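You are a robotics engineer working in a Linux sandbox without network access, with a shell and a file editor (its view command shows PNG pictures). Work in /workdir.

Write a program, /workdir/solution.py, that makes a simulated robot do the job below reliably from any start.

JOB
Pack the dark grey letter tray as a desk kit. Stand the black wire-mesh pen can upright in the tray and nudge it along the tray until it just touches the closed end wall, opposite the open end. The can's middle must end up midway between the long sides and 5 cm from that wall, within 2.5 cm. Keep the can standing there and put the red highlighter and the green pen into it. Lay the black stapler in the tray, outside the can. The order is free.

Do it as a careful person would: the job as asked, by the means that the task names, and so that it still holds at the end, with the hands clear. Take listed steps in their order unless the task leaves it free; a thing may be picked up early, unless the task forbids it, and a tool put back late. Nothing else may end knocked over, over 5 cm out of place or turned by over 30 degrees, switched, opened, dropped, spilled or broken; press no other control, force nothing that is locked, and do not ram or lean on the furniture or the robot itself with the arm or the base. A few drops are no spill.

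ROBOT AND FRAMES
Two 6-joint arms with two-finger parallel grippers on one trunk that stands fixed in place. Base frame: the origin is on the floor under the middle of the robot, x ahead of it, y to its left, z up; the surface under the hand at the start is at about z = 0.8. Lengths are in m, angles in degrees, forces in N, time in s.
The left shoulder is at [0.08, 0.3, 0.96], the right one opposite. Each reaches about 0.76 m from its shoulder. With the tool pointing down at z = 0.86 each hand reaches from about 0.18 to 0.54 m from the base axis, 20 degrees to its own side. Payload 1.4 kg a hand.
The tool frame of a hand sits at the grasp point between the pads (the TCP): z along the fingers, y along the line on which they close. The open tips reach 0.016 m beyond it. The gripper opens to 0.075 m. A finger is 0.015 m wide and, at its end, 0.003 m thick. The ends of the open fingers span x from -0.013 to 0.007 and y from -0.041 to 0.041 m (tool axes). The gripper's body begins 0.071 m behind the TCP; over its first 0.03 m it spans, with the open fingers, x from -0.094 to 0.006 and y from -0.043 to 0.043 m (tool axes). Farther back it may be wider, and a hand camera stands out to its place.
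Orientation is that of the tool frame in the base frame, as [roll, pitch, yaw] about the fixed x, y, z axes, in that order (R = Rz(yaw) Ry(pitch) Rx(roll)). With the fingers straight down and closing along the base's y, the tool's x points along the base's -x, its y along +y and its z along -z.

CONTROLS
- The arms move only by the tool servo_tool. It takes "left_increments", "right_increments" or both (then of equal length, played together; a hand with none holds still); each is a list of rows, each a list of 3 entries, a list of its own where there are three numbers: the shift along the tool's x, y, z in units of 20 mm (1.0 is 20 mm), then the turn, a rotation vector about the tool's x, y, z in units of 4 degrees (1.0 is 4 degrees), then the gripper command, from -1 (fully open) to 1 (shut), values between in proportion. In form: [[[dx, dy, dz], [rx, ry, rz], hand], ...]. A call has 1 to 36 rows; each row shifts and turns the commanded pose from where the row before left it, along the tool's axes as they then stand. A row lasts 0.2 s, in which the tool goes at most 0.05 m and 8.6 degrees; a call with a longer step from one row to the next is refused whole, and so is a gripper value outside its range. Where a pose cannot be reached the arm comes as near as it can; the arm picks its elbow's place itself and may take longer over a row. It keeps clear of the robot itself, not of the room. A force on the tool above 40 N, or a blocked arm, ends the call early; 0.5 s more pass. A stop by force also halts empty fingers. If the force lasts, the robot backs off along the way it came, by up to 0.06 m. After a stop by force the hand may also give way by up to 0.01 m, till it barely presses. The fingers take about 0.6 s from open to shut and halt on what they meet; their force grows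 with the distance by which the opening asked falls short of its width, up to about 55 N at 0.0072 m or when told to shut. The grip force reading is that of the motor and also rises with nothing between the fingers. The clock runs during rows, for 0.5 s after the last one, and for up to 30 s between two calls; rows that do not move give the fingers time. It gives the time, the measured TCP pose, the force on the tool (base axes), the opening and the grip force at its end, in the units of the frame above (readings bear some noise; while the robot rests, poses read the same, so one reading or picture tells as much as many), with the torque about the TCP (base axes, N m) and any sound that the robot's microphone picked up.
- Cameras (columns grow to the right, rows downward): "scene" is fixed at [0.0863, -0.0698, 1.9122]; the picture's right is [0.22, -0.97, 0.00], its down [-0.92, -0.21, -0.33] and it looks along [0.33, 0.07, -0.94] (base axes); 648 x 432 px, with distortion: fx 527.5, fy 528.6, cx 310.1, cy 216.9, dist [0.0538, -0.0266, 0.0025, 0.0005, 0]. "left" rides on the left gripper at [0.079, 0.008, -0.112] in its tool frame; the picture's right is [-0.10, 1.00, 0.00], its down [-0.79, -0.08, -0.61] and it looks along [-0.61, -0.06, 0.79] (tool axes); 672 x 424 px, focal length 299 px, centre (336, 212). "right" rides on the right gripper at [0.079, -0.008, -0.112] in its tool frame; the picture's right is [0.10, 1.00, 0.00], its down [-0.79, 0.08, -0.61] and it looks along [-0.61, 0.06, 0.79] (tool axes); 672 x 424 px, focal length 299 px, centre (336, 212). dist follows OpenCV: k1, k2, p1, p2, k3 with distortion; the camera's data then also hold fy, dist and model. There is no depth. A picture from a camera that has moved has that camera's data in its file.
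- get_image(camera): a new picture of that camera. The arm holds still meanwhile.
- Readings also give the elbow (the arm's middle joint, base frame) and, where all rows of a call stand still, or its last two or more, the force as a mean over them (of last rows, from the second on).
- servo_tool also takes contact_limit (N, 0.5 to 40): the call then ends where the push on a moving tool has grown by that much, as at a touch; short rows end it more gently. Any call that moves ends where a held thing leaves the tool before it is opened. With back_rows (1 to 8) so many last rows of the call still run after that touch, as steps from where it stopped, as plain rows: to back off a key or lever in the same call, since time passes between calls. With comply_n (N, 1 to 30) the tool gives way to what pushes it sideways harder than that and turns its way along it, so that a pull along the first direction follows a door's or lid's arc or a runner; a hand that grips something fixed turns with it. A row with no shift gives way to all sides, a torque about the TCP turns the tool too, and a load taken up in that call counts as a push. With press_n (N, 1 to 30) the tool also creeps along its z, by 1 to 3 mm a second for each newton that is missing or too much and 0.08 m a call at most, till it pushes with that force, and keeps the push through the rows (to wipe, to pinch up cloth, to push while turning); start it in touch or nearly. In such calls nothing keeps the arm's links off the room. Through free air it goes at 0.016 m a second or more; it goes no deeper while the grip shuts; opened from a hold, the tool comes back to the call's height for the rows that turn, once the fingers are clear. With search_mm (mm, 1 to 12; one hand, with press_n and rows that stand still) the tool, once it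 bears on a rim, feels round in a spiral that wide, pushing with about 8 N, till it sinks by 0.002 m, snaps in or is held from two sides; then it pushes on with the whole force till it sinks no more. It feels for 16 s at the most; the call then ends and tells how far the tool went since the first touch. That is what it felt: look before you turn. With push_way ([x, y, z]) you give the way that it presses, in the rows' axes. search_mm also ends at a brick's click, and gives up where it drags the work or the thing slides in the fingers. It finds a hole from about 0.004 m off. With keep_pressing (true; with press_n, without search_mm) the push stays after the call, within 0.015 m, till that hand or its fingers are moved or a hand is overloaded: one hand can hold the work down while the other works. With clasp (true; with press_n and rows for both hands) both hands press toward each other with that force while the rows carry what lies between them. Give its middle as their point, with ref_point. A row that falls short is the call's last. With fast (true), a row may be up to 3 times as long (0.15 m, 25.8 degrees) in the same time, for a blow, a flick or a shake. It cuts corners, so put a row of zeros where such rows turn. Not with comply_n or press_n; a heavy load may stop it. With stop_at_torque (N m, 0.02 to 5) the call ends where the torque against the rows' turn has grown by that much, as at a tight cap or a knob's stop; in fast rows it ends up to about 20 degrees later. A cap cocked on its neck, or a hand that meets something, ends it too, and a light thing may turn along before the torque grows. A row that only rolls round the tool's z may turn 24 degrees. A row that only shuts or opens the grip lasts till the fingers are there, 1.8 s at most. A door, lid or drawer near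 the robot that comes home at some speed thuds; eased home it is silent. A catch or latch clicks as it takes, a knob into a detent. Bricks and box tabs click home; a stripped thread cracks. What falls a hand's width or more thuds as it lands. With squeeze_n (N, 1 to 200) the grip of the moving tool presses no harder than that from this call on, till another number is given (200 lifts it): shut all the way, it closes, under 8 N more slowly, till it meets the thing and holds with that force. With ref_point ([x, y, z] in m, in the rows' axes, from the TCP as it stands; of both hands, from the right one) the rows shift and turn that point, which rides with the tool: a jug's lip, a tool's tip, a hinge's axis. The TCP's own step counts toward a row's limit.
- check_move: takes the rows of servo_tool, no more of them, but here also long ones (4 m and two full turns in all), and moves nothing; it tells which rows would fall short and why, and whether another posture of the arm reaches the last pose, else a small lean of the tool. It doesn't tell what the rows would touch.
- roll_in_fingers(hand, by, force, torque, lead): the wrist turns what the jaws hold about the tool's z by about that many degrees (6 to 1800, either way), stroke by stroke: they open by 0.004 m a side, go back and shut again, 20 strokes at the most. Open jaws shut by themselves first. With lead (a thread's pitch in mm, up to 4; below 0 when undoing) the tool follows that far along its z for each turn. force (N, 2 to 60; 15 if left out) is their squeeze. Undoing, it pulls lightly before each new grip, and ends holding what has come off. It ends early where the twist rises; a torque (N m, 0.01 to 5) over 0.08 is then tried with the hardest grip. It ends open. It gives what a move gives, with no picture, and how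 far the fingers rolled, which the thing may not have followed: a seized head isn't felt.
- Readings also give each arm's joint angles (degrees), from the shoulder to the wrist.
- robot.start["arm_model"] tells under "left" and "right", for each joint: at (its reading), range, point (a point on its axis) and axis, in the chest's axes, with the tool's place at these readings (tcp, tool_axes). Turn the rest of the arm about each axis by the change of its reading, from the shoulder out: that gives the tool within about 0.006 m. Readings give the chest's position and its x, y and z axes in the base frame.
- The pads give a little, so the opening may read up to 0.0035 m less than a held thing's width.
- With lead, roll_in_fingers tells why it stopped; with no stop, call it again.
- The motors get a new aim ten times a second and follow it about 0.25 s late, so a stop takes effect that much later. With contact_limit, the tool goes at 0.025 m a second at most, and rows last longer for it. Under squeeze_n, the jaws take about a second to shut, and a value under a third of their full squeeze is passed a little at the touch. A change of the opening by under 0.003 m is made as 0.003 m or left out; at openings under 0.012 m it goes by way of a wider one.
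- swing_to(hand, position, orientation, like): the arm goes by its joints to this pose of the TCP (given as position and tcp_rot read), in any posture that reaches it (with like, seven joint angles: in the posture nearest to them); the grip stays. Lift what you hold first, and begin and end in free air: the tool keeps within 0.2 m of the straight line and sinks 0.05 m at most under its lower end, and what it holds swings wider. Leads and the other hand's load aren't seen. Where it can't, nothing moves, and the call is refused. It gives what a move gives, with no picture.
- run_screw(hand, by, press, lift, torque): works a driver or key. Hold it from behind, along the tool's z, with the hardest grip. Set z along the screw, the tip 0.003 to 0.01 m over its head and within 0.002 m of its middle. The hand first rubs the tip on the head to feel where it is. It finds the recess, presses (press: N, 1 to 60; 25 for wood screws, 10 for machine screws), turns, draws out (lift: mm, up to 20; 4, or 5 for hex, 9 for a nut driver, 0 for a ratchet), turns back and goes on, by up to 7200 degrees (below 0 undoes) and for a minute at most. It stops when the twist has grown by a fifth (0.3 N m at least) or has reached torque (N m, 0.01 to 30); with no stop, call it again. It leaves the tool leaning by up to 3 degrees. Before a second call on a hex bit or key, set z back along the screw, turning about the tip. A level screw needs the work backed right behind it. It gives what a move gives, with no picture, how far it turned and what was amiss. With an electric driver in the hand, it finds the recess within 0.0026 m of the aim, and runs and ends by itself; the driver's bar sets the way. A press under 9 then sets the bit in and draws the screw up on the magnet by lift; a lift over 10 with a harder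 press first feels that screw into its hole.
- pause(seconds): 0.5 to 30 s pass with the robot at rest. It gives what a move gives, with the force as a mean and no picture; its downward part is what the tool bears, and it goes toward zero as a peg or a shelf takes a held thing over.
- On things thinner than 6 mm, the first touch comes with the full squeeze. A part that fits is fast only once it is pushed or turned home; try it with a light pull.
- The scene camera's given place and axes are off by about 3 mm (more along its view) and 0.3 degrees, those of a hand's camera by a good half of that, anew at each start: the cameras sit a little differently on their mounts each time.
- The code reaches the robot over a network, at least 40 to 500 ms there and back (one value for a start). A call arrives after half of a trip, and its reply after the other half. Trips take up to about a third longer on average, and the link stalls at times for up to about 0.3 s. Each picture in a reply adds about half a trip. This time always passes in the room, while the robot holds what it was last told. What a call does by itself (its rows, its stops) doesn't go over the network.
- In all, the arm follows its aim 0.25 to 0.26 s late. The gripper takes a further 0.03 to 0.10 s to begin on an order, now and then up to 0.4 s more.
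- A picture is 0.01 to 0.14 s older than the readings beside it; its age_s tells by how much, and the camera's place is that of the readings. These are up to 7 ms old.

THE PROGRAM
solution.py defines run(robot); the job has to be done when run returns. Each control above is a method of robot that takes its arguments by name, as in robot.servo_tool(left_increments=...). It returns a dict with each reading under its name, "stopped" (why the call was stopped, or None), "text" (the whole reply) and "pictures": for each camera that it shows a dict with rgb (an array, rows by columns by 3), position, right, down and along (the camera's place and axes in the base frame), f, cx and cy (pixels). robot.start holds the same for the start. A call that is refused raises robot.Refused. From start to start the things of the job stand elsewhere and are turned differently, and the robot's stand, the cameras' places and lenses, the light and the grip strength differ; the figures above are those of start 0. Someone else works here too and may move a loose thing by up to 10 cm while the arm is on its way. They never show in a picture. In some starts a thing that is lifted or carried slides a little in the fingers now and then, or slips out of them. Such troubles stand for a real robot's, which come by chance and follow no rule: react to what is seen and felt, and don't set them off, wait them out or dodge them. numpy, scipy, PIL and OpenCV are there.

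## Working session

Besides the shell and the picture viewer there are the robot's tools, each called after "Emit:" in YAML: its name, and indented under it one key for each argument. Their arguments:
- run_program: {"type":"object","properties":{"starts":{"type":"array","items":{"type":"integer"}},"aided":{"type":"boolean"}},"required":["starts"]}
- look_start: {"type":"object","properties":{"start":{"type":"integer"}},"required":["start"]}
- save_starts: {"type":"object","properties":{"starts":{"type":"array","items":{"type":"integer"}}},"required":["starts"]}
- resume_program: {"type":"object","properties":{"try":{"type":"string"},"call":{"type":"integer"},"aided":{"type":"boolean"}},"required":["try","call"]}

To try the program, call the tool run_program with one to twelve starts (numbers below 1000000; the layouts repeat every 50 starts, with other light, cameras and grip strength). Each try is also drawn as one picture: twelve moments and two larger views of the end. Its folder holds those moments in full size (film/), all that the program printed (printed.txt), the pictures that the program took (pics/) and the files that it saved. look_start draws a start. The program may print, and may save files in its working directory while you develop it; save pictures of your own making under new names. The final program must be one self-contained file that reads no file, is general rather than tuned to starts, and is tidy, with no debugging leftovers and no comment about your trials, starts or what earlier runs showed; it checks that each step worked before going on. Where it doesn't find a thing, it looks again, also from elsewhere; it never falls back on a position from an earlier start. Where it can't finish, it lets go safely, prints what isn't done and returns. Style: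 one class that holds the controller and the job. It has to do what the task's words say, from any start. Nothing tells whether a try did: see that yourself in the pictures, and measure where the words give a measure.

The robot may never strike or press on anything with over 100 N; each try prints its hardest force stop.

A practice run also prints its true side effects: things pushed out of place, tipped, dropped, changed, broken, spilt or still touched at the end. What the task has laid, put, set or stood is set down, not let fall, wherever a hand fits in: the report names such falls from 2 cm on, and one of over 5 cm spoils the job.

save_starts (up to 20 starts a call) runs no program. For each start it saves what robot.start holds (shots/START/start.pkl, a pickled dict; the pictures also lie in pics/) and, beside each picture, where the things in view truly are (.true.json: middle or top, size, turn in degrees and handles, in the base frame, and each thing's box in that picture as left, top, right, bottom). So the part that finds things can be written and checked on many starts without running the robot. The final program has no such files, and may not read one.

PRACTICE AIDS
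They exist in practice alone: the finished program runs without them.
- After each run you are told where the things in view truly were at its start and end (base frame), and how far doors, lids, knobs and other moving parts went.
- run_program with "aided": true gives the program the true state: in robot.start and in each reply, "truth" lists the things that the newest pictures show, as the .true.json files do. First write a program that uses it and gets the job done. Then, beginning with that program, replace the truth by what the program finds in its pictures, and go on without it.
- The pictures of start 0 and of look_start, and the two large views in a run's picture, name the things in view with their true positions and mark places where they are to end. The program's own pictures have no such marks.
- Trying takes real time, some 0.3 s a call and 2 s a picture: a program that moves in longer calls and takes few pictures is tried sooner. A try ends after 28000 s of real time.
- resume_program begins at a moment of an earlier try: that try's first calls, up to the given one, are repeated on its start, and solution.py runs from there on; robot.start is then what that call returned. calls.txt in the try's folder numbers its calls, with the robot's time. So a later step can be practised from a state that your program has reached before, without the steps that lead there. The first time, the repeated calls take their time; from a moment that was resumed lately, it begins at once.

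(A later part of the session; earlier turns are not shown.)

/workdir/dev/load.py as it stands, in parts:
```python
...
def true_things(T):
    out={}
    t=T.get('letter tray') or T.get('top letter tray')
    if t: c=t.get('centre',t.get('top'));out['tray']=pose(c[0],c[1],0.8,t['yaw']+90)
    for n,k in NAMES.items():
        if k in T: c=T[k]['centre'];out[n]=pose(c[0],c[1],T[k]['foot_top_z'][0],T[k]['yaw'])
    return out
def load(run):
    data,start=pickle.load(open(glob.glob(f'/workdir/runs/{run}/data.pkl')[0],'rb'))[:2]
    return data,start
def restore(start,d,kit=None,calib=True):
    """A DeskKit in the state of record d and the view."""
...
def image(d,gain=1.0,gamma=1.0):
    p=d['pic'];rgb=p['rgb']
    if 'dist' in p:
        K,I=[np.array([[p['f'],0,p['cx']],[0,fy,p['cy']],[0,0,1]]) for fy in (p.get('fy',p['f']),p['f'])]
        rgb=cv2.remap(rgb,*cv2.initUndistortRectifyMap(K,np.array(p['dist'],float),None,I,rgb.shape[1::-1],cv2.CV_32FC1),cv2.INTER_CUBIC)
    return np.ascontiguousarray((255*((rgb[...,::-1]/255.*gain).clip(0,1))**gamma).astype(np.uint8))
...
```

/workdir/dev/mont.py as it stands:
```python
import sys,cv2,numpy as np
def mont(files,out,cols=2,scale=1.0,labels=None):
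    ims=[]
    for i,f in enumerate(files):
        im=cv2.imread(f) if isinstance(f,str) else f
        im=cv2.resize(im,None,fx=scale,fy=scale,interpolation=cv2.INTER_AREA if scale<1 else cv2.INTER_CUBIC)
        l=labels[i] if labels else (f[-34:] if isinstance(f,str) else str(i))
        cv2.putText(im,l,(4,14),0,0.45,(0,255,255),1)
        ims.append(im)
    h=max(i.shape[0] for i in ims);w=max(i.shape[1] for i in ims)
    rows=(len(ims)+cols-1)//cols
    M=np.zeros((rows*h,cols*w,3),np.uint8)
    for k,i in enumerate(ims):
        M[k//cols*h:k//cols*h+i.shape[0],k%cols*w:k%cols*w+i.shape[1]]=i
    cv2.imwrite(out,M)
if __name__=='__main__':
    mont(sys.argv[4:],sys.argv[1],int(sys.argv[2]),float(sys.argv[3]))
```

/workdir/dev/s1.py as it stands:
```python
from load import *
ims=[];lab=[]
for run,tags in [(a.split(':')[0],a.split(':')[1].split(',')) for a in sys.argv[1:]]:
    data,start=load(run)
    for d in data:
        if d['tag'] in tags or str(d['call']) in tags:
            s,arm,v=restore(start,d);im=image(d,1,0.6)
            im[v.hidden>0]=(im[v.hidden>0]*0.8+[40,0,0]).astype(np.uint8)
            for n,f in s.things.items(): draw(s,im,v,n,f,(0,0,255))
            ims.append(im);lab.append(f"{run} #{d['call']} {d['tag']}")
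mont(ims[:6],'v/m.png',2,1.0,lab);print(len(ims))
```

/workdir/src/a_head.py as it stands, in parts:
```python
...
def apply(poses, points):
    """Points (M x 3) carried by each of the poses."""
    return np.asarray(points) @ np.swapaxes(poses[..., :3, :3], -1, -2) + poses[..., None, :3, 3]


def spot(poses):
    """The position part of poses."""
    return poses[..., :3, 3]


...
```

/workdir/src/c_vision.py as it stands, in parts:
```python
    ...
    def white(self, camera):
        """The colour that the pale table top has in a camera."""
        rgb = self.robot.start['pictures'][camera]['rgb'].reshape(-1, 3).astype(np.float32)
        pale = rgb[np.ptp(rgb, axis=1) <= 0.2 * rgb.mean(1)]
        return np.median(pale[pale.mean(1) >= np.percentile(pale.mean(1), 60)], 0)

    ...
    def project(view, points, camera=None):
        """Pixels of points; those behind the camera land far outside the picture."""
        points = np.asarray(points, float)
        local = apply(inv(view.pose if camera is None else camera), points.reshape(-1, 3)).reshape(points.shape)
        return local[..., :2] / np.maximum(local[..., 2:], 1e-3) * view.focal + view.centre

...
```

View /workdir/v/m.png

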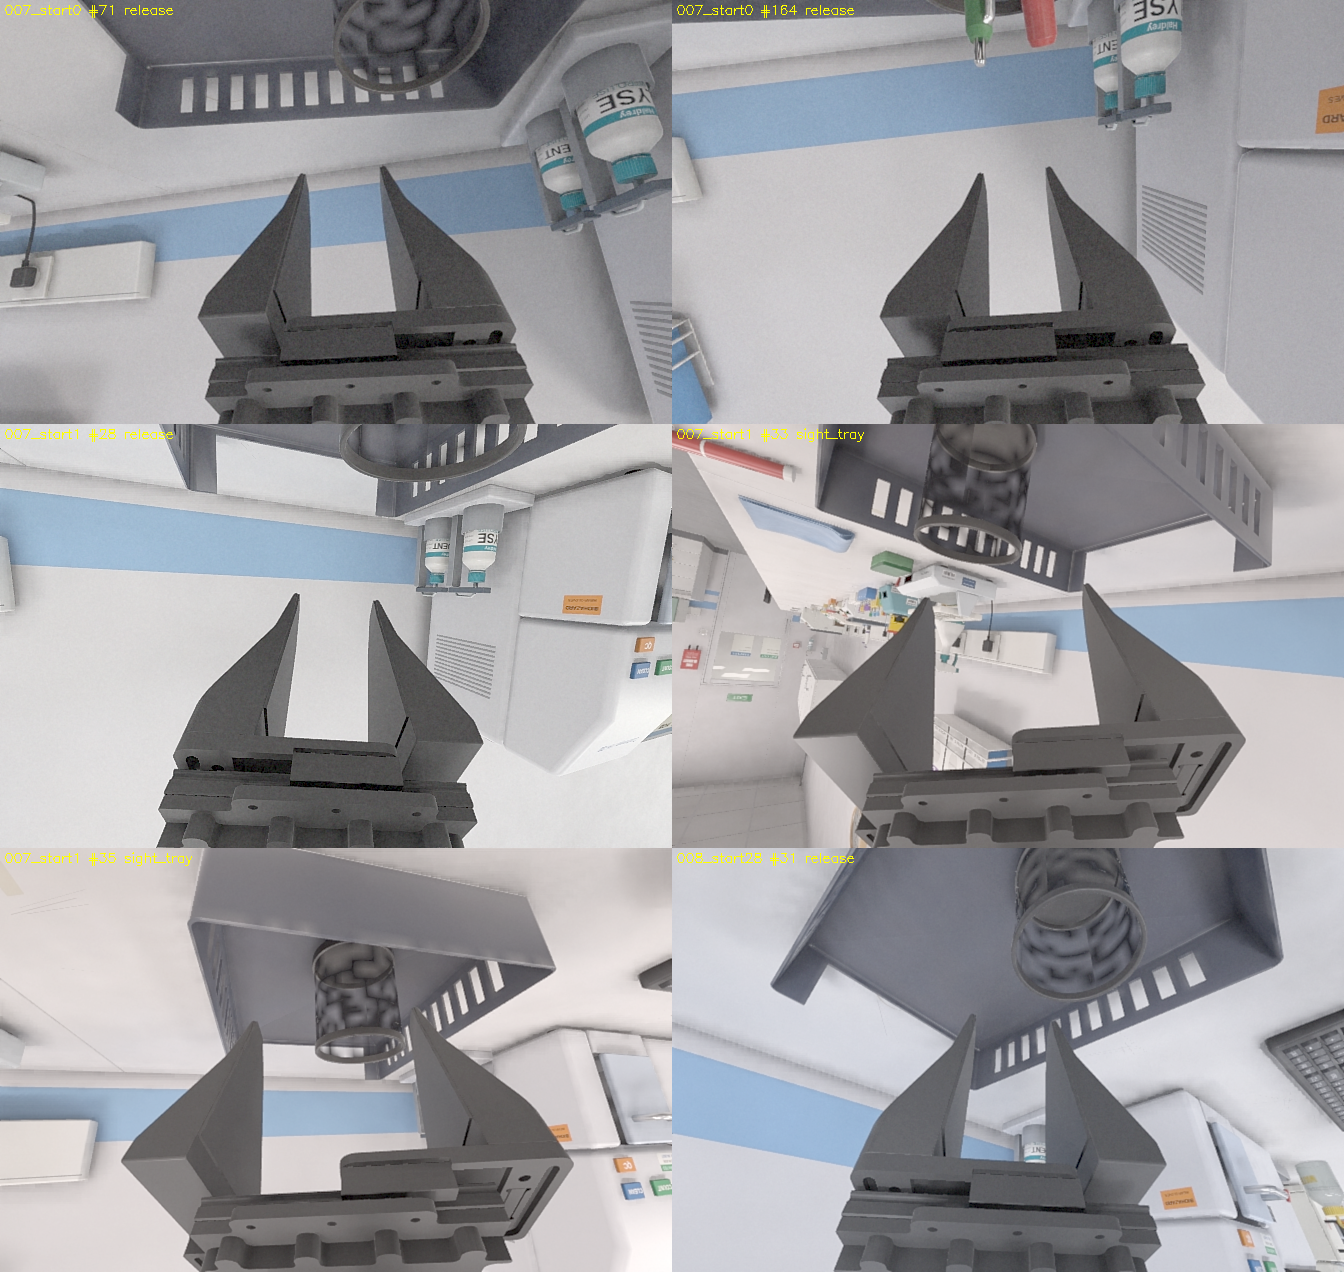

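```bash
cd /workdir && cat > dev/s5.py <<'E'
from load import *
ims=[];lab=[]
for run,calls in [(a.split(':')[0],a.split(':')[1].split(',')) for a in sys.argv[1:]]:
    data,start=load(run)
    for d in data:
        if str(d['call']) in calls:
            s,arm,v=restore(start,d);T=true_things(d['truth'])
            rgb=image(d)[...,::-1].astype(np.float32)/s.white(d['cam'])
            c=s.project(v,spot(T['tray'])+[0,0,0.03]).astype(int);x0,y0=np.clip(c-[110,100],0,[420,224])
            crop=lambda a:a[y0:y0+200,x0:x0+220]
            rgb=crop(rgb);g=cv2.GaussianBlur(rgb,(0,0),0.7)
            lum=g.mean(2);ch=g[...,2]-g[...,:2].mean(2)
            to=lambda a:cv2.cvtColor((a.clip(0,1)*255).astype(np.uint8),cv2.COLOR_GRAY2BGR)
            ims+=[(rgb[...,::-1]*2*255).clip(0,255).astype(np.uint8),to(ch*6+0.4),to(lum+6*ch)];lab+=[f"{run[4:]} #{d['call']}",'','']
            p=s.project(v,apply(T['tray'],[[-0.1,0.05,0.004]]))[0].astype(int)-[x0,y0]
            if 5<p[0]<215 and 5<p[1]<195:
                patch=rgb[p[1]-4:p[1]+5,p[0]-4:p[0]+5].reshape(-1,3);print(run,s.white(d['cam']),patch.mean(0),patch.std(0))
mont(ims,'v/m.png',6,1.0,lab)
E
python3 dev/s5.py 007_start0:73,166 007_start1:31,52 008_start17:33,130 008_start28:33,116 007_start1:35 008_start28:31
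```

```text
007_start0 [155. 147. 144.] [0.378 0.376 0.41 ] [0.013 0.012 0.013]
007_start0 [155. 147. 144.] [0.374 0.374 0.406] [0.013 0.011 0.012]
007_start1 [181. 179. 180.] [0.366 0.37  0.41 ] [0.005 0.005 0.004]
007_start1 [181. 179. 180.] [0.363 0.368 0.41 ] [0.005 0.004 0.005]
008_start17 [215. 208. 191.] [0.369 0.368 0.399] [0.007 0.006 0.008]
008_start17 [215. 208. 191.] [0.339 0.339 0.367] [0.016 0.016 0.016]
008_start28 [204. 205. 215.] [0.376 0.381 0.424] [0.005 0.004 0.005]
008_start28 [204. 205. 215.] [0.374 0.379 0.421] [0.005 0.005 0.005]
007_start1 [193. 182. 180.] [0.42  0.426 0.467] [0.009 0.009 0.01 ]
008_start28 [180. 181. 190.] [0.371 0.38  0.426] [0.007 0.007 0.007]
```

View /workdir/v/m.png

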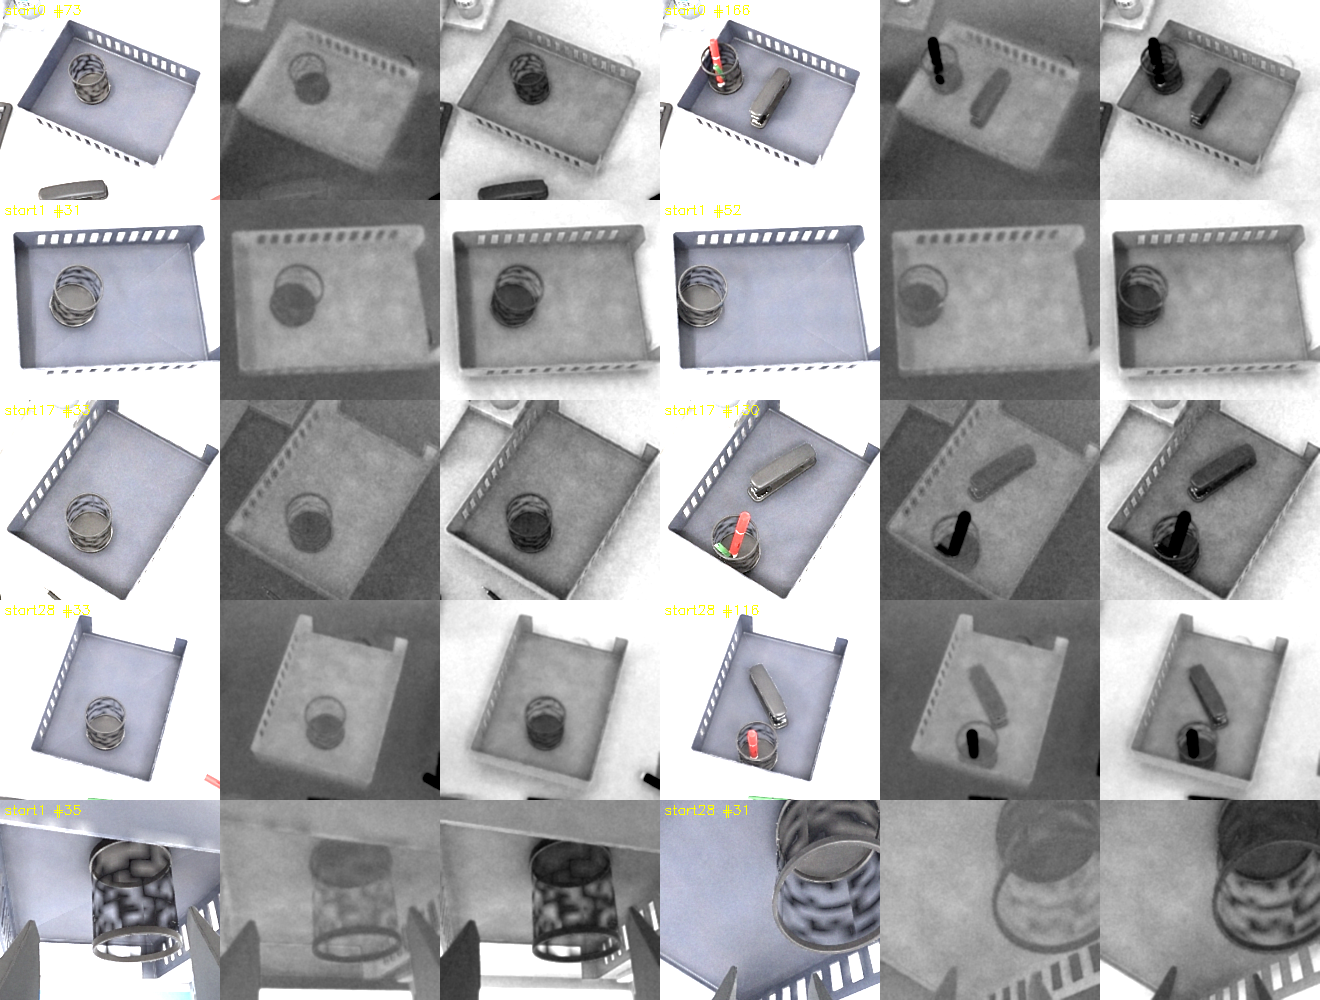

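```bash
cd /workdir && grep -A14 'PLAN pen' runs/008_start28/log.txt | cut -c1-150 | grep -v ' see ' | head -14; python3 dev/s1.py 008_start28:100,107 008_start21:13,15 008_start8:13,41
```

```text
PLAN pen right 4.3 stand None
   #99 t261 r travel<pick n42 at [ 0.299 -0.003  0.888] e[ 1.  1. -0.] a0.8 F[-1. -6.  0.] w0.0357 
  refine pen 0.70 seen 0.94 [ 4. -8. -0.] +1
 inspect pen before [ 2. -4. -0.] -0 after [ 4. -8. -0.] +1
   #101 t264 r travel<pick n12 at [ 0.3   -0.007  0.887] e[ 1.  0. -2.] a0.7 F[-5. -8. -1.] w0.0357 
   #102 t266 r descend n5 at [ 0.301 -0.006  0.851] e[2. 1. 0.] a0.9 F[-0. -0.  1.] w0.0357 
   #103 t267 r settle<descend n2 at [ 0.299 -0.008  0.85 ] e[-0.  0. -1.] a0.3 F[-2. -3. -0.] w0.0357 
   #104 t269 r descend n7 at [ 0.3   -0.007  0.828] e[ 0.  0. 13.] a0.4 F[1. 3. 7.] w0.0357 
   #105 t272 r withdraw n13 at [ 0.288 -0.02   0.955] e[-2. -1. -5.] a1.1 F[1. 3. 0.] w0.0357 
   #106 t281 r travel<park n36 at [ 0.209 -0.509  1.039] e[2. 0. 1.] a0.6 F[2. 0. 2.] w0.0357 
SURVEY {'can': {'centre': [0.391, -0.004, 0.853], 'yaw': 121.0, 'tilt': 0, 'foot_top_z': [0.804, 0.902]}, 'highlighter': {'centre': [0.391, 0.005, 0.8
PLAN pen right 4.4 stand None
   #109 t294 r travel<pick n41 at [ 0.297 -0.003  0.889] e[-1.  0.  0.] a0.3 F[-3. -7. -1.] w0.0357 
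  refine pen 0.73 seen 1.00 [ 4. -7. -0.] +1
3
```

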